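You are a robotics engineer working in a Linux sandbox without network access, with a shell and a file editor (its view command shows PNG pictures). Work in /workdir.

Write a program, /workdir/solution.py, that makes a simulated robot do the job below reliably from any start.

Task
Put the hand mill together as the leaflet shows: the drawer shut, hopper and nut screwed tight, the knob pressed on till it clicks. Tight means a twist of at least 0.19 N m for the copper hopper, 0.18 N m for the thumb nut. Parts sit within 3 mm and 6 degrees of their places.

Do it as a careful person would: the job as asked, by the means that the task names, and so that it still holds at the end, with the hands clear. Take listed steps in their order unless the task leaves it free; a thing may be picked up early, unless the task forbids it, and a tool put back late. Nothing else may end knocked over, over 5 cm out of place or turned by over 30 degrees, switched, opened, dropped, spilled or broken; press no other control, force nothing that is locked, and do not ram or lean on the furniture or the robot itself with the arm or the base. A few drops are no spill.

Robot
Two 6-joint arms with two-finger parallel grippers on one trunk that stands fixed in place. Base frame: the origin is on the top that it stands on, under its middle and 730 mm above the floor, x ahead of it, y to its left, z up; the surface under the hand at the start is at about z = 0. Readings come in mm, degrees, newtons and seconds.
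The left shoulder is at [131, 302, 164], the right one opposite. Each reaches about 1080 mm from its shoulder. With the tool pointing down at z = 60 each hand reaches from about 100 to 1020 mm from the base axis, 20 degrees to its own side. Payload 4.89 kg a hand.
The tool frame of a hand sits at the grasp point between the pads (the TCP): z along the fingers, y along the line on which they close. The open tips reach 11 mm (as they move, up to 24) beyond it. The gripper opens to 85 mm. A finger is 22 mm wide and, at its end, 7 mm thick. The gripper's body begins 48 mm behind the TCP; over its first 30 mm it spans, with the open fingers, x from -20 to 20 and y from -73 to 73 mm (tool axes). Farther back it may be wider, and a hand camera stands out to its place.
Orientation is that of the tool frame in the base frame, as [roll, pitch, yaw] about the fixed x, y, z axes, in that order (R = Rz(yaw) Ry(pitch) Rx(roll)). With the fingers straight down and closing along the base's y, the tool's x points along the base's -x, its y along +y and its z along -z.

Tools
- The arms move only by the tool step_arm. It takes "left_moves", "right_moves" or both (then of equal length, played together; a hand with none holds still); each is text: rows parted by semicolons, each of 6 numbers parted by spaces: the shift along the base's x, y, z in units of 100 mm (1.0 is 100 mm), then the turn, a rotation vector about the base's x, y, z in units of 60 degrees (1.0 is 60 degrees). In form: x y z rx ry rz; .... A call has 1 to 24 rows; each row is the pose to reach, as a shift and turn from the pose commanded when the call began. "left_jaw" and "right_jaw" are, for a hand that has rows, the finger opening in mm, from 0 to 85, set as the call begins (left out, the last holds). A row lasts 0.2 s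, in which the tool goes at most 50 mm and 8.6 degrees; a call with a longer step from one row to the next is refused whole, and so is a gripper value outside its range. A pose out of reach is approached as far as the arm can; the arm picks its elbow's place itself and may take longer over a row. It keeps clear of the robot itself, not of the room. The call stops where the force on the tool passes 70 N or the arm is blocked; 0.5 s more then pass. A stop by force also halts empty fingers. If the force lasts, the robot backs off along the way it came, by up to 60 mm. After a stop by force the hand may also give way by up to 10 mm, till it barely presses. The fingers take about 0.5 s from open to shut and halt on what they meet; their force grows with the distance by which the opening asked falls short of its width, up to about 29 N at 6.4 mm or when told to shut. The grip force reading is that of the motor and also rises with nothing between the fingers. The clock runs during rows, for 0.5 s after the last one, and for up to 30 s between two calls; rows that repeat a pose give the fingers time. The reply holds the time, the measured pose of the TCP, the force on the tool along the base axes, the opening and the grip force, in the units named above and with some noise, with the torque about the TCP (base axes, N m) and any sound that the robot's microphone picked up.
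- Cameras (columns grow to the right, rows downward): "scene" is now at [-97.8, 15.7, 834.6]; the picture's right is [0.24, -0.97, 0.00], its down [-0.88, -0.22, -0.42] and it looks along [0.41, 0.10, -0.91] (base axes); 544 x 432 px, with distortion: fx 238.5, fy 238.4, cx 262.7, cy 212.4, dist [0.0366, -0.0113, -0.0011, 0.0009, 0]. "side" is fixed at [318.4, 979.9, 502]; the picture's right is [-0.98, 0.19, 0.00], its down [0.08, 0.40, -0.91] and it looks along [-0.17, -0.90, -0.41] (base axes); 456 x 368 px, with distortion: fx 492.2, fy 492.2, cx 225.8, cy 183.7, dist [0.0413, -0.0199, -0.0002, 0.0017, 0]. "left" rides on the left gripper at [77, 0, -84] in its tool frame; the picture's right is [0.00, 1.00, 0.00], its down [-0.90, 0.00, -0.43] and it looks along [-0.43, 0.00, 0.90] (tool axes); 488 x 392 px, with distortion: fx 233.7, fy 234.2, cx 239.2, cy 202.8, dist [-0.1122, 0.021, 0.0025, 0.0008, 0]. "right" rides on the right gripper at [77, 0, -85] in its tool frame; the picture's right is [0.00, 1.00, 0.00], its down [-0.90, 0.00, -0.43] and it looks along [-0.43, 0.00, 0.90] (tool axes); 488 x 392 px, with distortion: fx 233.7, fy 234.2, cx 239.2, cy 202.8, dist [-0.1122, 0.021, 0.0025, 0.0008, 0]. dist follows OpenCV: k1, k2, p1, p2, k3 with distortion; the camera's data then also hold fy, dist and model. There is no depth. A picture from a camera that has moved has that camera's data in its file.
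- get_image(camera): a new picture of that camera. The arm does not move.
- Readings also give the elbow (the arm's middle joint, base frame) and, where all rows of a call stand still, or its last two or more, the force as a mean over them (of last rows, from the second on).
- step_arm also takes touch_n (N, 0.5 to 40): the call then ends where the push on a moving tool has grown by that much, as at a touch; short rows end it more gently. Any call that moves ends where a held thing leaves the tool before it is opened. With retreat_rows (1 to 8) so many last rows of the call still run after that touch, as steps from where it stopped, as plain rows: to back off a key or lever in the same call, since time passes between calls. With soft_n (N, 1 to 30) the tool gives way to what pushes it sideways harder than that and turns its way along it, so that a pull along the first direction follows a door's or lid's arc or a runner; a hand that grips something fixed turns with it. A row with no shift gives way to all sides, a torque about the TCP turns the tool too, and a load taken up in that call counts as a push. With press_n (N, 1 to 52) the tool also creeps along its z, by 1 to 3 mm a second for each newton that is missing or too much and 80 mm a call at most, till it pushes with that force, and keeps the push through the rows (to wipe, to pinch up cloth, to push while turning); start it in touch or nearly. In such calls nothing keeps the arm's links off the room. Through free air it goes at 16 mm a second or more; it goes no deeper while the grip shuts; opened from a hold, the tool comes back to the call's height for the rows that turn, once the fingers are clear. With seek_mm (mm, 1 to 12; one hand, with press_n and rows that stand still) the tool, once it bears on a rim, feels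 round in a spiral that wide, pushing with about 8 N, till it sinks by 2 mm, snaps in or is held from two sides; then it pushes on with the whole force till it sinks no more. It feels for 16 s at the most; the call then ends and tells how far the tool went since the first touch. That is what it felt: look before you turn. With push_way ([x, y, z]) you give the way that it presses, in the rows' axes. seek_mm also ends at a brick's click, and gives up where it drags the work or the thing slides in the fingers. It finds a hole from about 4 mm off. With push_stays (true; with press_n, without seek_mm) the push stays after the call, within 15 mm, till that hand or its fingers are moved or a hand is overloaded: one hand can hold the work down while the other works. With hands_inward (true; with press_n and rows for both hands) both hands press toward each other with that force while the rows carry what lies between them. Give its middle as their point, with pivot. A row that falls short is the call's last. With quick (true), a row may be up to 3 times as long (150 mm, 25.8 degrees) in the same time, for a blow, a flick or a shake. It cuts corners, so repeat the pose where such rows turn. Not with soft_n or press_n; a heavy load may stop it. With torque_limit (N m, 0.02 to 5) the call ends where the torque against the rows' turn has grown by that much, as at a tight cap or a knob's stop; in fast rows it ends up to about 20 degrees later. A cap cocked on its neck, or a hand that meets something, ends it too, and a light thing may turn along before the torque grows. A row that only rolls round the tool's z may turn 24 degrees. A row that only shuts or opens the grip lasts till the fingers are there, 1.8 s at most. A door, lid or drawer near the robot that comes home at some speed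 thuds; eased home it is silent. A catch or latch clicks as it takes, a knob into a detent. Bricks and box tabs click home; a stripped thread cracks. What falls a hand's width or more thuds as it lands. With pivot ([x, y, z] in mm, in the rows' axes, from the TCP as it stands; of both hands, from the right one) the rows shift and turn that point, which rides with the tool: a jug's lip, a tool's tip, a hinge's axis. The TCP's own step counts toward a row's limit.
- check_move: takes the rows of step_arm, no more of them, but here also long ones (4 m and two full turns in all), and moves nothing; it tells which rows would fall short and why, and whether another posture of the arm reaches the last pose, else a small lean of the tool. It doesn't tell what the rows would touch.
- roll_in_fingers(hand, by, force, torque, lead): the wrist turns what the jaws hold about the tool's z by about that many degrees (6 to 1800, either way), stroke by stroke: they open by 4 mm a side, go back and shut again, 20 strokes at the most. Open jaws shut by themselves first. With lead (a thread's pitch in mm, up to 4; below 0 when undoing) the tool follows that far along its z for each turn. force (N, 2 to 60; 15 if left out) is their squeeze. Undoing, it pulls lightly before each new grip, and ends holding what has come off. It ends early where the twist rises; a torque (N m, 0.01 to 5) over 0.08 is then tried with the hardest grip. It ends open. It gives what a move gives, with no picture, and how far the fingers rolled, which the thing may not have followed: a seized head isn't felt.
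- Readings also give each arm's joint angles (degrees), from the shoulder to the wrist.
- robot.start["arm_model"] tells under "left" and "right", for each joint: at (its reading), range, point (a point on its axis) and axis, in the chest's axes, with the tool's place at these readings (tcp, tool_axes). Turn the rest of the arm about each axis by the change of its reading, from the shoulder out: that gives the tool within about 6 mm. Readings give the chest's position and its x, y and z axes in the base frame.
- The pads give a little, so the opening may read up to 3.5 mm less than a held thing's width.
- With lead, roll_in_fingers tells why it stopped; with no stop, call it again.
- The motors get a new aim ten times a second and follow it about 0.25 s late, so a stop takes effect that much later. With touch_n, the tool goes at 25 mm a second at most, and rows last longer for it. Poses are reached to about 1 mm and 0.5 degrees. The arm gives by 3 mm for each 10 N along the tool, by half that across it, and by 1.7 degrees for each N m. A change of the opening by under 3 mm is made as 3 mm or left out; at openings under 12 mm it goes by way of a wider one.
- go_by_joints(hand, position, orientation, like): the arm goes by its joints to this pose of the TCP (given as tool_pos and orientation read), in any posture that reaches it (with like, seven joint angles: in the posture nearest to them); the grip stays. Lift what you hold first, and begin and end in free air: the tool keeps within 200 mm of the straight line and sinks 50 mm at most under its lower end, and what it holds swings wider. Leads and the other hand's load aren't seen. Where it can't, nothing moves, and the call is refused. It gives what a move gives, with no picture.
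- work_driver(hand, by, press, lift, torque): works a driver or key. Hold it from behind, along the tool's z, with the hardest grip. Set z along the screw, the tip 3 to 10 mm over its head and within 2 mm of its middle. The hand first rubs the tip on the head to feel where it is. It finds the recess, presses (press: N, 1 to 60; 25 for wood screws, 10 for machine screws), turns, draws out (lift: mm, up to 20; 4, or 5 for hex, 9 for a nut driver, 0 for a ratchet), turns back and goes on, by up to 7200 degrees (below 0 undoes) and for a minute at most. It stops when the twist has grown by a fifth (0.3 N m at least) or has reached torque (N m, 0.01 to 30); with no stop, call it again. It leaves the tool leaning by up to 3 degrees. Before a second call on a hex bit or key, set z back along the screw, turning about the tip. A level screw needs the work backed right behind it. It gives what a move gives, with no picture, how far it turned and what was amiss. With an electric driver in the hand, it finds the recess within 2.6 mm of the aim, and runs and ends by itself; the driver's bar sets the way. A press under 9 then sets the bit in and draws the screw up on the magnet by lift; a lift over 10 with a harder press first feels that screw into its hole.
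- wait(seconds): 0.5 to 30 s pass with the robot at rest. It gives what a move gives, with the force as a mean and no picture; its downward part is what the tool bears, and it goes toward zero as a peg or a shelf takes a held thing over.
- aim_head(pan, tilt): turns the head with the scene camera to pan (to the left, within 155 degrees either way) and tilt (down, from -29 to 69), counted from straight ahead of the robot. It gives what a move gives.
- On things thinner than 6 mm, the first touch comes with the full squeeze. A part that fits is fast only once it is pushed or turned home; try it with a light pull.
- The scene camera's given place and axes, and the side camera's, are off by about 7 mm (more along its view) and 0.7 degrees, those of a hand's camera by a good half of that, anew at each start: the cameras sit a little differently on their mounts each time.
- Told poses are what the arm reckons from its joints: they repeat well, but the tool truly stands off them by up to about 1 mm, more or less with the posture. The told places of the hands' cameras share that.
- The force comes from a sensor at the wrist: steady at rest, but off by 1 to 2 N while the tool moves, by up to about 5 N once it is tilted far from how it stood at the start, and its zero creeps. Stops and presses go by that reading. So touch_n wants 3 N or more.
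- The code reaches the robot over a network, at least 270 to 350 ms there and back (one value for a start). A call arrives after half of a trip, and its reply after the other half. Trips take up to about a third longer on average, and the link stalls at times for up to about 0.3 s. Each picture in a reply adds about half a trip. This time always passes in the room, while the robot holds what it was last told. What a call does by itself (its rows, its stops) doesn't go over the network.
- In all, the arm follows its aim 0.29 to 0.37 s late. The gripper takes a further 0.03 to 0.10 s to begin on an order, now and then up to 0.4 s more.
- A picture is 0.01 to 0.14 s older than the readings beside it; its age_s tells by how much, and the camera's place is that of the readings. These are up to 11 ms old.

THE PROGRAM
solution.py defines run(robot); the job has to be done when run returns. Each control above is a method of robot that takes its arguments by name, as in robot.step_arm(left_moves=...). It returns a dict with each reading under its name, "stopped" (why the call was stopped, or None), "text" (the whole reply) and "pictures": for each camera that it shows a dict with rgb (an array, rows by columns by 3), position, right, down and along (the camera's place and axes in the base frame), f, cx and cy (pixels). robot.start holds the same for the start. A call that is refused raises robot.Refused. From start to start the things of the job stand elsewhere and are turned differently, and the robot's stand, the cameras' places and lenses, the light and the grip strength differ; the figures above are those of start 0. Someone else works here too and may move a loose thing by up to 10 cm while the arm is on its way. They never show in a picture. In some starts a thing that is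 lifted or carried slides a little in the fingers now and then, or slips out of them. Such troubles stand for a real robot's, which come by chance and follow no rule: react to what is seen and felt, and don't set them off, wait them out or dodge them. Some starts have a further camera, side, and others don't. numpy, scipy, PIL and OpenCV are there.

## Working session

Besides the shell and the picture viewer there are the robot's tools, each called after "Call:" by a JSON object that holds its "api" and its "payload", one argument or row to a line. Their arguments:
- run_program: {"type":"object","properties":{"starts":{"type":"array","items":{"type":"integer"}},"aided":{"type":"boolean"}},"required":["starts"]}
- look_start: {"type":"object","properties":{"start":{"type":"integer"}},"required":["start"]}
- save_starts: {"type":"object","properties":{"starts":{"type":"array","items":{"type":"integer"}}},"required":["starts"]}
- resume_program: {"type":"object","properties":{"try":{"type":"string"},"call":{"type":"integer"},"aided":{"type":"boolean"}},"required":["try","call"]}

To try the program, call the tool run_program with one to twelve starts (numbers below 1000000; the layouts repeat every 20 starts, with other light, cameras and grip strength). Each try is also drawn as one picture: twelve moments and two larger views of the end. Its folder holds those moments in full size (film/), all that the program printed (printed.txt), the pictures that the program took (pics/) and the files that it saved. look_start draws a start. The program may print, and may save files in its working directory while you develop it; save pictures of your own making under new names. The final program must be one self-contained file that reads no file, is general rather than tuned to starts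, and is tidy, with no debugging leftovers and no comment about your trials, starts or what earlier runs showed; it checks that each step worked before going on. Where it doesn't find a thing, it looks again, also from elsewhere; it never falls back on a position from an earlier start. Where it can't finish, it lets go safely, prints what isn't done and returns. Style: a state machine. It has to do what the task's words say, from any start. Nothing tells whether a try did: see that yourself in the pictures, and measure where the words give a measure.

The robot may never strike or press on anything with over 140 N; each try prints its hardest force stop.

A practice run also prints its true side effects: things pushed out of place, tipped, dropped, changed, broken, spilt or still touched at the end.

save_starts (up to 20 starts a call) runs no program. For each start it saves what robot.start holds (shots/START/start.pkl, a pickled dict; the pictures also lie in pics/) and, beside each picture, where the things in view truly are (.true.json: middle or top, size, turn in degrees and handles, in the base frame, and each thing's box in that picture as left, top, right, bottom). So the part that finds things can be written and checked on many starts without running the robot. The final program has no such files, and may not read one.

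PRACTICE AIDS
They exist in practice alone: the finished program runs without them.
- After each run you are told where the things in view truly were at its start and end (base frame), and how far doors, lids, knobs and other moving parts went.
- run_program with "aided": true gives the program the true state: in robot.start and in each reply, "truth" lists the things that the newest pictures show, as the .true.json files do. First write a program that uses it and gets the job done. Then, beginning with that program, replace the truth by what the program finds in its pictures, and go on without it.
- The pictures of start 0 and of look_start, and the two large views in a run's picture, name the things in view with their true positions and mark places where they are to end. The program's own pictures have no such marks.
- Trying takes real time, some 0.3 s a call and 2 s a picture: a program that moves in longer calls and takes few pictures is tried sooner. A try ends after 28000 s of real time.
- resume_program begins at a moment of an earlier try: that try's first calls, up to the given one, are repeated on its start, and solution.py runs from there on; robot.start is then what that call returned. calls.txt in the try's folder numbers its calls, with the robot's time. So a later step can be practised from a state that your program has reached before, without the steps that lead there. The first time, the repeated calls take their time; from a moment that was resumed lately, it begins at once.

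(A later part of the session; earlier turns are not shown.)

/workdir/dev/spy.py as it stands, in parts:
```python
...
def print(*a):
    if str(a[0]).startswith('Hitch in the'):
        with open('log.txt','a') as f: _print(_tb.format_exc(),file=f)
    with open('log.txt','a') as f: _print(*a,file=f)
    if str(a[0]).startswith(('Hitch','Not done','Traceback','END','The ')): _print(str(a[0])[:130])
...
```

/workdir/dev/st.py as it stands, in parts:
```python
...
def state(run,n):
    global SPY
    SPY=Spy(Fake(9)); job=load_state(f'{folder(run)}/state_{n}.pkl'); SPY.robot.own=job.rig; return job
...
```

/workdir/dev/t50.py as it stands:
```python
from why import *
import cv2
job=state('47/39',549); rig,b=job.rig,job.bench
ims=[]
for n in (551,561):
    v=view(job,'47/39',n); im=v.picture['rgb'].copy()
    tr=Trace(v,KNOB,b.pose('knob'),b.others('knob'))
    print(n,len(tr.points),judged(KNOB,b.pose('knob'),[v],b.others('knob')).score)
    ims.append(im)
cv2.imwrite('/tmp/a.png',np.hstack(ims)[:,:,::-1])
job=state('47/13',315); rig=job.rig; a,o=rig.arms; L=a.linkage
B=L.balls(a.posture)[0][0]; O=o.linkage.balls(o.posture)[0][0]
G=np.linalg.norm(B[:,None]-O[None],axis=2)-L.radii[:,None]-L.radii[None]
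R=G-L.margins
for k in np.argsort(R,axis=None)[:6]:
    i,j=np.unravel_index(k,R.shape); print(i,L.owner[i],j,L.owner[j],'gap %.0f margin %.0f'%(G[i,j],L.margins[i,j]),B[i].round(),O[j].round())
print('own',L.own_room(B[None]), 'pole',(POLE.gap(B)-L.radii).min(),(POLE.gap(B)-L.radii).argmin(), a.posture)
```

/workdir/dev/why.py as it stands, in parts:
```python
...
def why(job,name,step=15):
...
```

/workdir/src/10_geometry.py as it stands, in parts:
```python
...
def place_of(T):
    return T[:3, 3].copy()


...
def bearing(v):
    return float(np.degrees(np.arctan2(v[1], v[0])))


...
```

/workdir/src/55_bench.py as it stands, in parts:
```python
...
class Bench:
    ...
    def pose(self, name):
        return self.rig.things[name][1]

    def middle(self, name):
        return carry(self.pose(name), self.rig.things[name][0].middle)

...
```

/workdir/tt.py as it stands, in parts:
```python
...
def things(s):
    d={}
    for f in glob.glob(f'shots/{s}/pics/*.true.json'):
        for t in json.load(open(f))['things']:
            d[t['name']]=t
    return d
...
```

```bash
cd /workdir; cat src/45_search.py
```

```text
# ======================================================================================
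# Search: finding things of which nothing is known but their shape and colour.
# ======================================================================================

UPRIGHT = np.diag([1e-3, 1e-3, 1e5, 1e5, 1e5, 1e-3])   # a stiffness that lets a thing slide and turn on the table


def stiffness_in(T, values, lever=np.zeros(3)):
    """A stiffness given along and about the axes of a pose, for the point at `lever` from the model's middle."""
    axes = np.kron(np.eye(2), T[:3, :3].T)
    axes[:3, 3:] = np.radians(np.cross(lever, np.eye(3))) @ axes[3:, 3:]
    return axes.T @ np.diag(values) @ axes


def best_views(views, place, radius, blockers, count):
    """The views that show a ball best: near, unblocked, and from different sides."""
    points = place + radius * 0.7 * np.array([0 * Z, 0.3 * Z] + [heading(a) for a in range(0, 360, 45)])
    worth = np.array([(v.shows(v.project(points)) & v.unblocked(points, blockers)).mean() ** 3
                      / norm(place - v.eye) for v in views])
    ways, chosen = unit(np.reshape([place - v.eye for v in views], (-1, 3))), []
    while views and len(chosen) < count and worth.max() > 5e-5:
        chosen.append(worth.argmax())
        worth *= np.minimum(np.linalg.norm(ways - ways[chosen[-1]], axis=1) / 0.6, 1)
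    return [views[k] for k in chosen]


def grain_of(model):
    """The step in which places are tried for a model."""
    return np.clip(model.radius / 12, 3, 11)


def sweep(model, T, shifts, views, blockers):
    """For each of many shifts of a pose, roughly how well the model's edges suit the pictures."""
    got, total, middle = 0.0, 10.0, carry(T, model.middle)
    for view in views:
        trace = Trace(view, model, T, blockers, fineness=8)
        if len(trace.points) > 3:
            width = max(grain_of(model) * view.focal[0] / norm(middle - view.eye), 1.5)
            normals = trace.image(T)[2][:, None] * width * 0.8
            pixels = view.project(carry(T, trace.points)[:, None] + shifts)
            inner, outer = (sample(view.blurred(round(width)), pixels + side * normals) for side in (-1, 1))
            strength = steepness(inner - outer) / ((inner + outer).mean(2) / 2 + 25)
            merit = strength / (strength + 0.25) * trace.agreement(inner, outer) * view.shows(pixels)
            got += trace.weight @ (merit * (0.3 + likeness(inner, trace.inside[:, None])))
            total += trace.weight.sum()
    return got / total + np.zeros(len(shifts))


class Ground:
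    """A grid over the table with the heights of what loose things can rest on."""

    STEP = 4.0

    def __init__(self, low, high, supports):
        self.low = np.array(low, float)
        self.cells = np.stack(np.meshgrid(*(np.arange(a, b, self.STEP) for a, b in zip(low, high)), [0.0],
                                          indexing='ij'), -1)[:, :, 0]
        eye, points = Z * 1e6, self.cells.reshape(-1, 3)
        for model, T in supports:
            depths = model.cast(carry(inverse(T), eye), unit(points * (1, 1, 0) - eye) @ T[:3, :3])[0]
            points[:, 2] = np.maximum(points[:, 2], eye[2] + depths * unit(points - eye)[:, 2])

    def level(self, points):
        i, j = np.moveaxis(np.rint((points[..., :2] - self.low) / self.STEP).astype(int), -1, 0)
        return self.cells[np.clip(i, 0, self.cells.shape[0] - 1), np.clip(j, 0, self.cells.shape[1] - 1), 2]

    def dropped(self, model, T, shifts):
        """The level shifts of a pose, each with the height at which the model, but for its rim, meets the ground."""
        points = carry(T, model.hull[::len(model.hull) // 90 + 1])
        points = points + unit((carry(T, model.middle) - points) * (1, 1, 0)) * self.STEP + shifts[:, None]
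        return shifts + Z * (self.level(points) - points[..., 2]).max(1)[:, None]

    def spread(self, model, R, place, reach):
        """A pose with the turn R, and the shifts of it that lay the model on the ground all round a place."""
        grain, T = grain_of(model), shift(place) @ R @ shift(-model.middle)
        steps = np.arange(-(reach // grain), reach // grain + 1) * grain
        shifts = self.dropped(model, T, np.array([(x, y, 0) for x in steps for y in steps if np.hypot(x, y) <= reach]))
        usual = Z * np.median(shifts[:, 2])
        return shift(usual) @ T, shifts - usual

    def rested(self, part, T):
        """The nearest pose in which a part lies flat on the ground; None if it is tilted far from all."""
        up = T[2, :3]
        spin = turn(Z * (bearing(up) - 180) * part.round)
        flat = min((carry(spin, turn(rest)[2, :3]) for rest in part.rests), key=lambda v: angle_between(v, up))
        if angle_between(flat, up) > 20:
            return None
        axis = unit(np.cross(T[:3, :3] @ flat, Z))
        T = turn_about(carry(T, part.model.middle), axis * angle_between(flat, up)) @ T
        return shift(self.dropped(part.model, T, np.zeros((1, 3)))[0]) @ T

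    def bears_flat(self, part, T):
        flat = self.rested(part, T)
        return flat is not None and abs(flat - T)[:3, :3].max() < 0.01 and abs(flat[2, 3] - T[2, 3]) < 0.5


@dataclass
class Sighting:
    pose: np.ndarray
    score: float
    views: list = ()


def best_of(sightings):
    return max(sightings, key=lambda sighting: sighting.score, default=Sighting(np.eye(4), 0.0))


def judged(model, T, views, blockers=(), credit=None):
    colour = min(colour_score(model, T, views, blockers) / 0.6, 1)
    return Sighting(T, edge_score(model, T, views, blockers, credit) * colour, views)


def likeliest(model, choices, views, blockers, keep=2):
    """The poses of a model that suit the views best. Each choice is a pose with shifts to try."""
    rough = []
    for T, shifts in choices if views else ():
        scores = sweep(model, T, shifts, views, blockers)
        rough.append(Sighting(shift(shifts[scores.argmax()]) @ T, scores.max()))
    return [sighting.pose for sighting in sorted(rough, key=lambda sighting: -sighting.score)[:keep]]


def scan(model, choices, views, blockers=(), stiffness=None, keep=2):
    """The likeliest poses of a model, fitted to the views."""
    for T in likeliest(model, choices, views, blockers, keep):
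        pixel = norm(carry(T, model.middle) - views[0].eye) / views[0].focal[0]
        first = round(np.clip(1.2 * grain_of(model) / pixel, 4, 14))
        yield fit(model, T, views, (first, (first + 3) // 2, 2, 2), stiffness, blockers)


def scan_upright(model, yaws, place, reach, views, ground, blockers=()):
    """The best sighting of a big thing that stands on the ground."""
    choices = [ground.spread(model, turn(Z * yaw), place, reach) for yaw in yaws]
    return best_of(judged(model, T, views, blockers) for T in scan(model, choices, views, (), UPRIGHT, keep=3))


def turns_of(part, rest):
    """Turns near enough to every way in which a part can lie in this rest."""
    count = 1 if part.round and norm(rest) % 180 == 0 else round(min(part.model.radius * 0.7, 36))
    return [turn(Z * yaw) @ turn(rest) for yaw in np.arange(count) * 360 / count]


def ways_to_lie(part):
    """Its rests, and for a round part also aslant against something."""
    return part.rests + (Y * 40,) * part.round


class Backdrop:
    """What a view would show if there were nothing but the known things."""

    def __init__(self, view, things):
        self.view = view
        grid = np.stack(np.meshgrid(np.arange(1.0, view.width + 1, 3), np.arange(1.0, view.height + 1, 3)), -1)
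        self.shape, self.rays = grid.shape[:2], view.rays(grid)
        self.depths = np.full(len(self.rays), 2000.0)
        self.add(view.screens + things)

    def add(self, things):
        """Sets `bare`, the pixels of level surfaces, and `corners`, where unexplained edges meet."""
        view = self.view
        self.depths = np.minimum(self.depths, depths_to(things, view.eye, self.rays))
        z = np.maximum(view.eye[2] + self.depths * self.rays[:, 2], 0).reshape(self.shape)
        high, low = ndimage.maximum_filter(z, 3), ndimage.minimum_filter(z, 3)
        self.bare = np.float32(high - low < 2).repeat(3, 0).repeat(3, 1)[:view.height, :view.width]
        scale = (0.3 + 0.7 * self.bare[..., None]) / (view.blurred(8).mean(2, keepdims=True) + 25)
        dx, dy = (np.gradient(view.blurred(2), axis=k) * scale for k in (0, 1))
        a, b, c = (cv2.GaussianBlur(product.mean(2), (0, 0), 4) for product in (dx * dx, dx * dy, dy * dy))
        self.corners = np.sqrt(np.maximum(a + c - np.hypot(a - c, 2 * b), 0))

    def signs(self, stuff):
        """Per pixel, how much speaks for a small thing of this material."""
        alike = cv2.erode(likeness(self.view.rgb, np.float32(stuff)), np.ones((3, 3)))
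        return np.sqrt(self.corners * cv2.GaussianBlur(alike, (0, 0), 3))

    def sees(self, points):
        """The numbers of the points that are in sight, with their rows, columns and distances."""
        pixels, distances = self.view.project(points), np.linalg.norm(points - self.view.eye, axis=1)
        seen = np.flatnonzero(self.view.shows(pixels, 5))
        rows, columns = np.int32(pixels[seen, ::-1].T + 0.5)
        depths = ndimage.minimum_filter(self.depths.reshape(self.shape), 3)
        free = depths[rows // 3, columns // 3] > distances[seen] - 10
        return seen[free], rows[free], columns[free], distances[seen[free]]


class Search:
    """Finds loose parts in a set of views."""

    PLAIN, SURE, LIKELY = 0.48, 0.38, 0.2   # scores

    def __init__(self, ground, known):
        self.ground, self.known, self.backdrops = ground, list(known), {}

    def add_views(self, views):
        self.backdrops.update({view: Backdrop(view, self.known) for view in views})

    def add_things(self, things):
        self.known += things
        for backdrop in self.backdrops.values():
            backdrop.add(things)

    def spots(self, part, height, count, raised=False):
        """The places where, at this height, most is seen that has a part's colour and is not known yet.

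        They lie on low ground, or else on `raised` ground that is level.
        """
        points = self.ground.cells.reshape(-1, 3) + height * Z
        evidence, weights = np.zeros(len(points)), np.full(len(points), 0.3)
        for backdrop in self.backdrops.values():
            seen, rows, columns, distances = backdrop.sees(points)
            weights[seen] += (330 / distances) ** 2
            evidence[seen] += (330 / distances) ** 2 * backdrop.signs(part.model.main_stuff)[rows, columns]
        high, low = (rank(self.ground.cells[..., 2], 3) for rank in (ndimage.maximum_filter, ndimage.minimum_filter))
        area = (low > 30) & (high - low < 2) if raised else high < 30
        evidence = (ndimage.gaussian_filter((evidence / weights).reshape(area.shape) * area, 1.5) * area).ravel()
        for _ in range(count):
            if evidence.max() > 0.03:
                place = points[evidence.argmax()] - height * Z
                evidence[np.linalg.norm((points - place)[:, :2], axis=1) < part.model.radius + 10] = 0
                yield place

    def judged(self, part, T, views):
        """Edges that known things may have caused count less, and a part can't lie inside another."""
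        sighting = judged(part.model, T, views, self.known, lambda view: 0.5 + 0.5 * self.backdrops[view].bare)
        if part.blind:
            sighting.score *= 0.5 + 0.5 * hole_score(part.model, T, views)
        gap = min(distance(part.model, T, *placed, reach=0) for placed in self.known)
        sighting.score *= np.interp(gap, (-6, -1.5), (0.5, 1))
        return sighting

    def settled(self, part, T, views):
        """The sighting at a freely fitted pose, or lying flat if that suits the views nearly as well."""
        free, flat = self.judged(part, T, views), self.ground.rested(part, T)
        free.score *= 0.85
        free.pose = shift(0, 0, max(-carry(T, part.model.hull)[:, 2].min(), 0)) @ T
        if flat is None or free.score < 0.1:
            return free
        return best_of([free, self.judged(part, fit(part.model, flat, views, (3, 2, 2), UPRIGHT, self.known), views)])

    def at(self, part, place, rests, enough=1.0):
        """The best sighting of a part that covers this place, trying the rests until a score is enough."""
        model, best = part.model, best_of([])
        views = best_views(list(self.backdrops), place + Z * model.radius / 2, model.radius, self.known, 4)
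        for rest in rests:
            choices = [self.ground.spread(model, R, place, model.radius) for R in turns_of(part, rest)]
            best = best_of([best] + [self.settled(part, T, views) for T in scan(model, choices, views, self.known)])
            if best.score > enough:
                break
        along = best.pose[:3, np.argmax(model.high - model.low)] * (1, 1, 0) * model.radius / 5
        if self.LIKELY < best.score < 0.55 and norm(along) > 7:   # a long part's sides also fit where its ends don't
            slid = [fit(model, shift(along * k) @ best.pose, views, (6, 4, 2, 2), None, self.known)
                    for k in (-2, -1, 1, 2)]
            best = best_of([best] + [self.settled(part, T, views) for T in slid])
        return best

    def best(self, part, thorough):
        """The best sighting of a part anywhere. Unless thorough, it is only looked for upright."""
        top, best = part.model.high[2], best_of([])
        tries = [(place, part.rests[:1]) for place in self.spots(part, top - 6, 4)] if top > 100 else []
        rests = ways_to_lie(part) if thorough else part.rests[:1]
        places = itertools.chain(self.spots(part, 10, 5 if thorough else 2),
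                                 self.spots(part, 10, 2 * thorough, raised=True))
        for place, rests in itertools.chain(tries, zip(places, itertools.repeat(rests))):
            best = best_of([best, self.at(part, place, rests, self.PLAIN)])
            if best.score > (self.SURE if thorough else self.PLAIN):
                break
        return best

    def find(self, parts):
        """The best sighting of each part. Those that are sure become known things."""
        found = {}
        for thorough, least in ((False, self.PLAIN), (True, self.SURE)):
            for part in sorted(parts, key=lambda part: part.model.main_stuff == STEEL or -part.model.radius):
                if part not in found or found[part].score <= self.PLAIN:
                    found[part] = self.best(part, thorough)
                    if found[part].score > least:
                        self.add_things([(part.model, found[part].pose)])
        return found
```

```bash
cd /workdir; cat go dev/st.py dev/t46.py dev/why.py dev/spy.py dev/mix.py dev/dry.py dev/fake.py
```

```text
#!/bin/bash
# go [RUN/START N [stop-expr]] : build with the spy, optionally resuming a saved state
cd /workdir; : > /tmp/res.py
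if [ -n "$1" ] && [ "$1" != - ]; then echo "RESUME='/workdir/runs/0${1/\//_start}/state_$2.pkl'" > /tmp/res.py; cat /tmp/res.py; fi
if [ -n "$3" ]; then echo "STOP=lambda job: $3" >> /tmp/res.py; fi
python3 dev/build.py dev/spy.py /tmp/res.py $EXTRA
# offline access to pickled states:  from st import *; job=state(run,n)
from fake import *
exec(compile(open('/workdir/dev/spy.py').read(),'spy','exec'))
def folder(run): return glob.glob(f"/workdir/runs/{run:03d}_*")[0] if isinstance(run,int) else "/workdir/runs/0"+run.replace("/","_start")
def state(run,n):
    global SPY
    SPY=Spy(Fake(9)); job=load_state(f'{folder(run)}/state_{n}.pkl'); SPY.robot.own=job.rig; return job
def view(job,run,n): return load_view(job,folder(run),n)
print=_print
from dry import *
from st import *
def cont(run,n,name,fix=None):
    job=state(run,n); b,pl=job.bench,job.planner; pl.whim=0; p=PARTS[name]; row=[]
    if fix: fix(job)
    for a in job.rig.arms: put(a,a.home); a.load=None
    fav=pl.direction_to_hold() if name=='crank' else None
    for k in range(7):
        t0=time.time(); tk=pl.next_move(p,fav)
        if tk is None: row.append('FAILED t%.0f'%(time.time()-t0)); break
        q=tk.load.part; b.forget(q)
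        goal,clear=pl.placing(tk.arm,tk.load,tk.aside or pl.seat_goals(q,fav))
        b.note(q,goal.path[0] if tk.aside else b.seat(q,goal.spin),seated=not tk.aside)
        row.append('%s%s %s %d>%d t%.0f'%(q.name[:3],'(aside %s)'%b.middle(q.name)[:2].round() if tk.aside else '',tk.arm.name[0],lean(tk.pose),lean(goal.path[0]@inverse(tk.load.hold)),time.time()-t0))
        if not tk.aside: break
    print(run,n,'|'.join(row),flush=True)
if __name__=='__main__':
    cont('46/16',100,'spindle'); cont('46/16',132,'spindle'); cont('46/13',283,'nut'); cont('46/18',309,'nut'); cont('41/0',354,'crank'); cont('46/14',53,'drawer')
    cont('46/14',53,'drawer',lambda job: job.bench.note(PARTS['spindle'],shift(-19,0,0)@job.bench.pose('spindle')))
from dry import *
from st import *
import collections
def why(job,name,step=15):
    rig,b,pl=job.rig,job.bench,job.planner; part=PARTS[name]; P=b.pose(name); pl.near={name}
    print(name,place_of(P),'tilt %.0f'%angle_between(P[:3,2],Z))
    for arm in rig.arms:
        C=collections.Counter(); best=[]; L=arm.linkage
        for g in [g for h in part.holds for g in grips(part,h)][::3]:
            for spin in range(0,360 if part.round else 1,step):
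                T=P@turn(Z*spin)@g.pose
                if not np.isfinite(slant_cost(T[None],1)[0]): continue
                q=L.posture(T)
                if q is None: C['noik']+=1; continue
                H=gripper(round(g.width+14))
                if carry(T,H.hull)[:,2].min()<1.2: C['table']+=1; continue
                bad=[n for n in rig.things if not pl.fits(H,T,1.2,2.5,among=[n])]
                if bad: C['hand:'+bad[0]]+=1; continue
                O=rig.other(arm); room=rig.arm_room(arm,q,O.waiting,False)[0]
                if room<0:
                    B=L.balls(q)[0]; own=L.own_room(B)[0]; mu=L.mutual_room(B,O.linkage.balls(O.waiting)[0],False)[0]
                    C['own' if own<0 else 'mutual' if mu<0 else 'room']+=1; best.append((round(room),round(own),round(mu),lean(T))); continue
                t=pl.taking(arm,Load(part,inverse(g.pose),g.width),P@turn(Z*spin),2.5)
                C['ok' if t else 'wayout']+=1
        print(' ',arm.name,dict(C),sorted(best)[::-1][:4])
if __name__=='__main__':
    job=scene('start14'); job.bench.note(PARTS['drawer'],job.bench.seat(PARTS['drawer']),seated=True); why(job,'spindle')
# ---- development wrapper (not part of the final program) ----
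import pickle as _pk, time as _tm, traceback as _tb, os as _os
NAMES={'drawer':'spice drawer','spindle':'cone spindle','ring':'grinding ring','hopper':'copper hopper','lid':'hopper lid','collar':'setting collar','crank':'mill crank','nut':'thumb nut','knob':'crank knob','brush':'mill brush','stand':'hand mill stand'}
_G=globals()
_print=print
def print(*a):
    if str(a[0]).startswith('Hitch in the'):
        with open('log.txt','a') as f: _print(_tb.format_exc(),file=f)
    with open('log.txt','a') as f: _print(*a,file=f)
    if str(a[0]).startswith(('Hitch','Not done','Traceback','END','The ')): _print(str(a[0])[:130])
class Spy:
    def __init__(s,robot):
        s.robot,s.Refused,s.start=robot,robot.Refused,robot.start; s.n=0; s.t=0; s.truth={}; s.views=0; s.saved=set(); s.take(robot.start); s.dir=_os.getcwd()
    def take(s,o):
        s.t=o.get('time_s',s.t)
        for t in o.get('truth') or []: s.truth[t['name']]=dict(t,n=s.n)
    def __getattr__(s,name):
        f=getattr(s.robot,name)
        def g(**k):
            s.n+=1; o=f(**k); s.take(o)
            if name=='check_move':
                if 'short' in o['text']: print(f"      #{s.n} check_move {o['text'][:200]}")
                return o
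            extra=[l for l in o['text'].splitlines() if l.startswith('heard') or 'left the tool' in l or 'reach' in l]
            if name=='roll_in_fingers' or 'seek_mm' in k: extra=[l for l in o['text'].splitlines() if not l.startswith(('left_','right_','time','chest','head'))]
            for h in ('left','right'):
                if k.get(h+'_jaw')==0: extra.append('gap %s grip %s'%(o[h+'_finger_gap'],o[h+'_grip_force']))
            if o['stopped'] or extra:
                h=k.get('hand') or ('left' if 'left_moves' in k else 'right')
                print(f"      #{s.n} {name} {h} {({a:b for a,b in k.items() if 'moves' not in a and a!='hand'})} at {o[h+'_tool_pos']} F {o[h+'_force']}: {str(o['stopped'])[:70]} | {' / '.join(extra)[:300]}")
            return o
        return g
SPY=None
def _r(v,d=1): return np.round(np.array(v,float),d).tolist()
def terr(name,T,model=None):
    t=SPY and SPY.truth.get(NAMES.get(name))
    if not t: return ''
    model=model or (STAND if name=='stand' else PARTS[name].model)
    s=f" err {_r(carry(T,model.middle)-t['centre'])} tilt {angle_between(T[:3,2],Z):.0f}/{t.get('tilt',0)}"
    if name in('stand','drawer','crank'): s+=f" yaw {wrapped(bearing(T[:3,0])-t['yaw']):.1f}"
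    return s+(f" (old {SPY.n-t['n']})" if SPY.n!=t['n'] else '')
class _P(_pk.Pickler):
    def persistent_id(s,o):
        if o is SPY: return ('r',)
        if isinstance(o,Part): return ('p',o.name)
        if isinstance(o,State): return ('s',o.name)
        if isinstance(o,View):
            if o.key not in SPY.saved and o.key[0]==SPY.dir:
                SPY.saved.add(o.key); _P(open(f'view_{o.key[1]}.pkl','wb')).dump((o.picture,o.arm,o.screens))
            return ('v',o.key)
        if isinstance(o,Model) and hasattr(o,'gapw'): return ('h',o.gapw)
        if isinstance(o,(type,Model)):
            for k,v in _G.items():
                if v is o: return ('g',k)
class _U(_pk.Unpickler):
    def persistent_load(s,p):
        if p[0]=='r': return SPY
        if p[0]=='p': return PARTS[p[1]]
        if p[0]=='s': return State[p[1]]
        if p[0]=='h': return gripper(p[1])
        if p[0]=='g': return _G[p[1]]
        if p[1] not in _VIEWS:
            picture,arm,screens=_U(open(f'{p[1][0]}/view_{p[1][1]}.pkl','rb')).load()
            v=_VIEWS[p[1]]=View(picture,screens[0 if arm=='left' else 2][1],None,screens); v.key,v.arm,v.picture=p[1],arm,picture
        return _VIEWS[p[1]]
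_VIEWS={}
def load_state(path):
    job=_U(open(path,'rb')).load()
    for a,f in zip(job.rig.arms,Rig(SPY).arms): a.linkage=f.linkage
    job.rig.things.update({k:v for k,v in Rig(SPY).things.items() if 'foot' in k})
    job.rig.__dict__.setdefault('leeway',0); job.__dict__.setdefault('hitches',0)
    for v in _VIEWS.values(): v.mount=job.rig.arms[v.arm=='right'].mount
    return job
def load_view(job,folder,n):
    v=_U(open('/dev/null','rb')).persistent_load(('v',(folder,n))); v.mount=job.rig.arms[v.arm=='right'].mount; return v
_gripper=gripper
def gripper(gap):
    m=_gripper(gap); m.gapw=gap; return m
def wrap(cls,name,after=None,before=None):
    f=getattr(cls,name)
    def g(s,*a,**k):
        if before: before(s,*a,**k)
        r=f(s,*a,**k)
        if after: after(r,s,*a,**k)
        return r
    setattr(cls,name,g)
def _looked(v,arm):
    p=arm.rig.reply['pictures'][arm.name]; v.picture={k:p[k] for k in p}; v.arm=arm.name; v.key=(SPY.dir,SPY.n); _P(open('/dev/null','wb')).dump(v)
_judged=judged; LAST=[]
def judged(model,T,views,*a,**k):
    r=_judged(model,T,views,*a,**k); LAST.append(r.score); return r
def sc():
    s=' sc '+' '.join('%.2f'%v for v in LAST[-3:]); LAST.clear(); return s
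def _lean(T): return round(angle_between(T[:3,2],-Z)*(1 if T[2,0]>0 else -1))
def install():
    wrap(Arm,'look',_looked)
    wrap(Bench,'note',lambda r,s,part,T,views=(),seated=False: print(f"    #{SPY.n} note {part.name} {_r(carry(T,part.model.middle))}{' seated off %.1f'%s.off_seat(part)[0] if seated else ''}{terr(part.name,T) if views else ''}{sc() if views else ''}"))
    wrap(Bench,'refit',lambda r,s,part,v: print(f"    #{SPY.n} refit {part.name} {r}{terr(part.name,s.pose(part.name)) if r else ''}{sc()}"))
    wrap(Bench,'refit_load',lambda r,s,arm,v: print(f"    #{SPY.n} load {arm.load.part.name} moved {_r(apart(arm.load.hold,s._h,arm.load.part.model.middle))}{terr(arm.load.part.name,arm.pose@arm.load.hold)}{sc()}"),lambda s,arm,v: setattr(s,'_h',arm.load.hold))
    wrap(Bench,'refit_load',None,lambda s,arm,v: _P(open(f'load_{SPY.n}.pkl','wb')).dump((arm.load,arm.pose,arm.gap,SPY.truth.get(NAMES[arm.load.part.name]))))
    wrap(Bench,'refit_mill',lambda r,s,arm,v: print(f"    #{SPY.n} mill {arm.name} {r} {_r(place_of(s.pose('stand'))[:2])} {bearing(s.pose('stand')[:3,0]):.1f}{terr('stand',s.pose('stand'))}{sc()}"))
    wrap(Bench,'calibrate',lambda r,s,arm,v: print(f"    #{SPY.n} calib {arm.name} {_r(place_of(arm.mount))} {_r(turn_vector(arm.mount))}{terr('stand',s.pose('stand'))}{sc()}"))
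    wrap(Bench,'find_board_and_stand',lambda r,s: print(f"    #{SPY.n} board {_r(place_of(s.pose('board')))}{terr('stand',s.pose('stand'))}",_r(LAST,2)))
    wrap(Bench,'find_leaflets',lambda r,s,v: print(f"    leaflets",[k for k in s.rig.things if 'leaf' in k],_r(LAST[-6:],2)))
    wrap(Bench,'sight_in_mill',lambda r,s,part,v: r or print(f"    #{SPY.n} NOT in mill {part.name}{sc()}"))
    wrap(Search,'find',lambda r,s,parts: print('    search',{p.name:round(float(x.score),2) for p,x in r.items()}))
    wrap(Planner,'next_move',lambda r,s,*a: print('    plan',r and (r.load.part.name,r.arm.name,'lean',_lean(r.pose),'open',r.opening,'aside' if r.aside else '')))
    wrap(Hands,'bring',lambda r,s,arm,g: print('    bring spin',r.spin,'lean',_lean(arm.pose),'gap',arm.gap))
    wrap(Hands,'feel',lambda r,s,*a,**k: print(f'    #{SPY.n} feel short {r:.1f}'))
    wrap(Hands,'take',lambda r,s,t: print(f'    #{SPY.n} take {r} gap {t.arm.gap}'))
    for st in State:
        if st not in (State.END,):
            def before(s,st=st):
                if st is State.CHOOSE: _P(open(f'state_{SPY.n}.pkl','wb')).dump(s)
                else: print(f"[{st.name} {s.steps[0][1] if s.steps else ''}] #{SPY.n} t {SPY.t:.0f} cpu {_tm.process_time():.0f}")
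                if STOP(s): raise SystemExit
            wrap(Job,st.name.lower(),None,before)
RESUME=None
STOP=lambda job: False
def run(robot):
    global SPY
    SPY=Spy(robot); install()
    if RESUME:
        job=load_state(RESUME); job.rig.readings.update(robot.start); SPY.n=int(RESUME.split('_')[-1][:-4]); job.tries=0
    else: job=Job(SPY)
    try: job.run()
    except SystemExit: pass
    except Exception: print(_tb.format_exc()); _P(open(f'state_crash.pkl','wb')).dump(job)
    print(f'END #{SPY.n} t {SPY.t:.0f} cpu {_tm.process_time():.0f}')
# planner dry run on scenes mixed from the layouts
from dry import *
REAL=dict(SC)
def mixed(seed):
    rng=np.random.default_rng(seed); keys=list(REAL); A=REAL[keys[rng.integers(len(keys))]]; C=REAL[keys[rng.integers(len(keys))]]
    d=dict(board=A['board'],leaflets=A['leaflets'],stand=A['board']@inverse(C['board'])@C['stand'])
    placed=[(STAND,d['stand']),(POLE,np.eye(4)),(FOOT,shift(60,420,0)),(FOOT,shift(60,-420,0))]+[(EASEL,T) for T in A['leaflets']]
    for n in rng.permutation(list(PARTS)):
        p=PARTS[n]
        for _ in range(500):
            B=REAL[keys[rng.integers(len(keys))]]; T=A['board']@inverse(B['board'])@B[n]
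            if rng.random()<.5: T=turn_about(place_of(A['board']),Z*180)@T
            loc=carry(inverse(A['board']),carry(T,p.model.middle))
            if not(abs(loc[0])<90 and abs(loc[1])<270): T=shift(0,rng.uniform(-40,40)*(abs(loc[1])<230),0)@T
            if abs(loc[0])<90 and abs(loc[1])<270: T=turn_about(carry(T,p.model.middle),Z*rng.uniform(0,360))@T
            if all(distance(p.model,T,*o,reach=12)>6 for o in placed): break
        else: return mixed(seed+1000)
        d[n]=T; placed.append((p.model,T))
    return d
if __name__=='__main__':
    for a in sys.argv[1:]:
        if a.startswith('start'): dry(a)
        else: SC['mix'+a]=mixed(int(a)); dry('mix'+a)
from fake import *
SC={}
for f in sorted(glob.glob('/workdir/dev/scenes*.pkl')): SC.update(pickle.load(open(f,'rb')))
def scene(s):
    job=Job(Fake(9)); rig,b=job.rig,job.bench; d=SC[s]
    for a in rig.arms: put(a,a.home)
    rig.things.update(board=(BOARD,d['board']),stand=(STAND,d['stand']))
    for k,T in enumerate(d['leaflets']): rig.things[f'leaflet {k}']=(EASEL,T)
    x,y,_=place_of(d['board']); rig.bounds[:,1],rig.bounds[1,0]=(y-640,y+690),x+365
    b.map_ground()
    for n,p in PARTS.items(): b.note(p,d[n])
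    return job
def lean(T): return round(angle_between(T[:3,2],-Z)*(1 if T[2,0]>0 else -1))
def dry(s):
    job=scene(s); rig,b,pl,h=job.rig,job.bench,job.planner,job.hands; row=[]
    def begin(plan,gap,*parts):
        st=plan(None); row.append('[%s]'%(st and st.arm.name[0])); raise Hitch('x')
    h.begin=begin
    def attempt(f,*a):
        try: f(*a)
        except Hitch: pass
    for n,p in PARTS.items():
        t0=time.time(); fav=pl.direction_to_hold() if n=='crank' else None
        if n=='crank': row.append('dir %s'%(fav and round(wrapped(fav+bearing(b.pose('stand')[:3,0])))))
        for k in range(5):
            tk=pl.next_move(p,fav)
            while tk is None and rig.leeway<16: rig.leeway+=4; row.append('LEEWAY'); tk=pl.next_move(p,fav)
            if tk is None: row.append(n+' FAILED'); b.note(p,b.seat(p),seated=True); break
            q=tk.load.part; b.forget(q)
            goal,clear=pl.placing(tk.arm,tk.load,tk.aside or pl.seat_goals(q,fav))
            b.note(q,goal.path[0] if tk.aside else b.seat(q,goal.spin),seated=not tk.aside)
            row.append('%s%s %s %d>%d'%(q.name[:3],'(aside)' if tk.aside else '',tk.arm.name[0],lean(tk.pose),lean(goal.path[0]@inverse(tk.load.hold))))
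            if not tk.aside: break
        rig.leeway=0
        if n=='drawer': b.note(p,b.entry(p)[0],seated=True); attempt(h.push_drawer,8); b.note(p,b.seat(p),seated=True)
        if n=='hopper': attempt(h.screw,p,16,2,.26)
        if n=='nut':
            attempt(h.tighten_nut,.25); attempt(h.turn_crank,0); b.note(PARTS['crank'],b.seat(PARTS['crank']),seated=True)
        if n=='knob': attempt(h.press_knob)
        if time.time()-t0>6: row[-1]+=' t%.0f'%(time.time()-t0)
    print(s,'|'.join(row),flush=True)
if __name__=='__main__':
    t0=time.time(); print({n:[len(grips(p,h)) for h in p.holds] for n,p in PARTS.items()},'t%.0f'%(time.time()-t0))
    for s in sys.argv[1:] or SC: dry(s)
from load import *
exec(open('/workdir/dev/aid.py').read()); exec(open('/workdir/dev/const9.py').read())
class Fake:
    """kinematic stand-in: jumps to the last row"""
    class Refused(Exception): pass
    def __init__(s,n):
        s.start=pickle.load(open(f'/workdir/shots/{n}/start.pkl','rb'))
        T={}
        for f in glob.glob(f'/workdir/shots/{n}/pics/*.true.json'):
            d=json.load(open(f))
            for t in (d if isinstance(d,list) else d['things']): T[t['name']]=t
        T.setdefault('blue board',dict(name='blue board',centre=T['hand mill stand']['centre'],yaw=-90))
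        s.start['truth']=list(T.values())
        s.own=Rig(s); s.rows=0
    def reply(s): return dict(s.own.readings,stopped=None,text='')
    def step_arm(s,**k):
        for arm in s.own.arms:
            m=k.get(arm.name+'_moves')
            if m:
                s.rows+=m.count(';')+1
                r=np.array(m.split(';')[-1].split(),float); T=turn(r[3:]*60)@arm.pose; T[:3,3]=place_of(arm.pose)+r[:3]*100
                put(arm,T,k.get(arm.name+'_jaw',arm.gap))
        return s.reply()
    def check_move(s,**k): return s.reply()
    def get_image(s,camera): return dict(s.reply(),pictures=s.start['pictures'])
def put(arm,T,gap=85):
    q=arm.linkage.posture(T); r=arm.rig.readings; h=arm.name
    r[h+'_tool_pos']=place_of(T); r[h+'_orientation']=Rotation.from_matrix(T[:3,:3]).as_euler('xyz',degrees=True); r[h+'_joint angles']=np.insert(q,2,0); r[h+'_finger_gap']=gap
```

```bash
cd /workdir; ls runs/050_start53 | grep -v pkl; ls runs/050_start53/film | tail -5; tail -30 runs/050_start53/log.txt | cut -c1-200; tail -20 runs/050_start66/log.txt | cut -c1-200
```

```text
calls.txt
film
film.png
log.txt
pics
printed.txt
solution.py
07_1103s.png
08_1294s.png
09_1594s.png
10_1866s.png
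11_2255s.png
Hitch: no hand can take the knob
[RECOVER knob] #744 t 2107 cpu 267
    #745 mill right True [314.0, -50.7] -90.4 err [-1.0, -0.6, -0.2] tilt 0/0 yaw -0.4 sc 0.74
    #745 NOT in mill crank sc 0.00 0.00 0.00
    #753 mill right True [315.5, -51.0] -90.0 err [0.5, -1.0, -0.2] tilt 0/0 yaw -0.0 sc 0.70
    #753 note crank [315.4, -89.1, 174.3] seated off 1.0 err [0.4, -0.1, 0.3] tilt 1/0 yaw -0.1 sc 0.54 0.55 0.55
[TAKE knob] #753 t 2131 cpu 270
    plan None
    #762 note knob [532.6, -59.7, 13.3] err [0.6, -0.7, -0.7] tilt 81/81 sc 0.28 0.50 0.48
Hitch: no hand can take the knob
[RECOVER knob] #762 t 2163 cpu 277
    #763 mill right True [313.7, -50.4] -90.5 err [-1.3, -0.2, -0.2] tilt 0/0 yaw -0.5 sc 0.72
    #763 NOT in mill crank sc 0.00 0.00 0.00
    #770 mill right True [315.5, -51.1] -90.1 err [0.5, -1.1, -0.2] tilt 0/0 yaw -0.1 sc 0.70
    #770 note crank [315.2, -89.1, 174.5] seated off 1.0 err [0.2, -0.1, 0.5] tilt 1/0 yaw -0.2 sc 0.54 0.55 0.55
[TAKE knob] #770 t 2186 cpu 280
    plan None
    #779 note knob [532.7, -59.8, 13.3] err [0.7, -0.8, -0.7] tilt 81/81 sc 0.22 0.49 0.48
Hitch: no hand can take the knob
[RECOVER knob] #779 t 2222 cpu 290
    #780 mill right True [313.5, -50.0] -90.6 err [-1.5, 0.1, -0.2] tilt 0/0 yaw -0.6 sc 0.74
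    #780 NOT in mill crank sc 0.00 0.00 0.00
    #788 mill right True [315.8, -50.9] -90.0 err [0.8, -0.9, -0.2] tilt 0/0 yaw -0.0 sc 0.70
    #788 note crank [315.5, -89.2, 174.1] seated off 1.0 err [0.5, -0.2, 0.1] tilt 1/0 yaw -0.2 sc 0.53 0.53 0.53
[LEAVE knob] #788 t 2246 cpu 294
Not done: put the knob in
Not done: press the knob on till it clicks
Not done: put the brush in
Not done: look the mill over
END #790 t 2254 cpu 294
[RECOVER nut] #556 t 1448 cpu 257
[TAKE nut] #556 t 1448 cpu 257
    plan None
    #563 note nut [516.8, 411.6, 14.1] err [-0.2, 1.6, 1.1] tilt 90/90 sc 0.30 0.53 0.48
Hitch: no hand can take the nut
[RECOVER nut] #563 t 1485 cpu 274
[TAKE nut] #563 t 1485 cpu 274
    plan None
    #570 note nut [516.7, 411.2, 13.4] err [-0.3, 1.2, 0.4] tilt 90/90 sc 0.30 0.55 0.48
Hitch: no hand can take the nut
[RECOVER nut] #570 t 1522 cpu 291
[LEAVE nut] #570 t 1522 cpu 291
Not done: put the nut in
Not done: screw the nut tight on the held crank
Not done: turn the crank to its place
Not done: put the knob in
Not done: press the knob on till it clicks
Not done: put the brush in
Not done: look the mill over
END #572 t 1529 cpu 291
```

```bash
cd /workdir/dev; export OMP_NUM_THREADS=1 OPENBLAS_NUM_THREADS=1; cat > /tmp/a.py <<'E'
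from why import *
for run,n,name in (('50/53',449,'knob'),('50/66',451,'nut')):
    job=state(run,n); b=job.bench
    for a in job.rig.arms: put(a,a.home); a.load=None
    print(run,'board',place_of(b.pose('board')).round(),{k:place_of(T).round(0).tolist()+[round(bearing(T[:3,0]),1)] for k,(m,T) in job.rig.things.items() if 'leaf' in k})
    print(name,b.middle(name).round(1),b.pose(name)[:3,2].round(2))
    why(job,name)
E
cp /tmp/a.py t50.py; python3 t50.py
```

```text
50/53 board [301. -50.  -0.] {'leaflet -1': [483.0, -310.0, -0.0, -0.9], 'leaflet 1': [480.0, 169.0, 0.0, 0.2]}
knob [532.9 -59.4  13.3] [0.01 0.99 0.16]
knob [532.74 -74.8   10.82] tilt 81
  left {'table': 265, 'noik': 8, 'hand:leaflet -1': 69, 'hand:leaflet 1': 54} []
  right {'table': 273, 'hand:leaflet -1': 69, 'hand:leaflet 1': 54} []
50/66 board [350.  51.  -0.] {'leaflet -1': [529.0, -169.0, -0.0, -0.2], 'leaflet 1': [528.0, 271.0, -0.0, 0.4]}
nut [516.5 411.2  13.3] [ 0.39 -0.92 -0.  ]
nut [513.32 418.72  13.22] tilt 90
  left {'table': 289, 'hand:leaflet 1': 107} []
  right {'noik': 222, 'table': 140, 'hand:leaflet 1': 34} []
```

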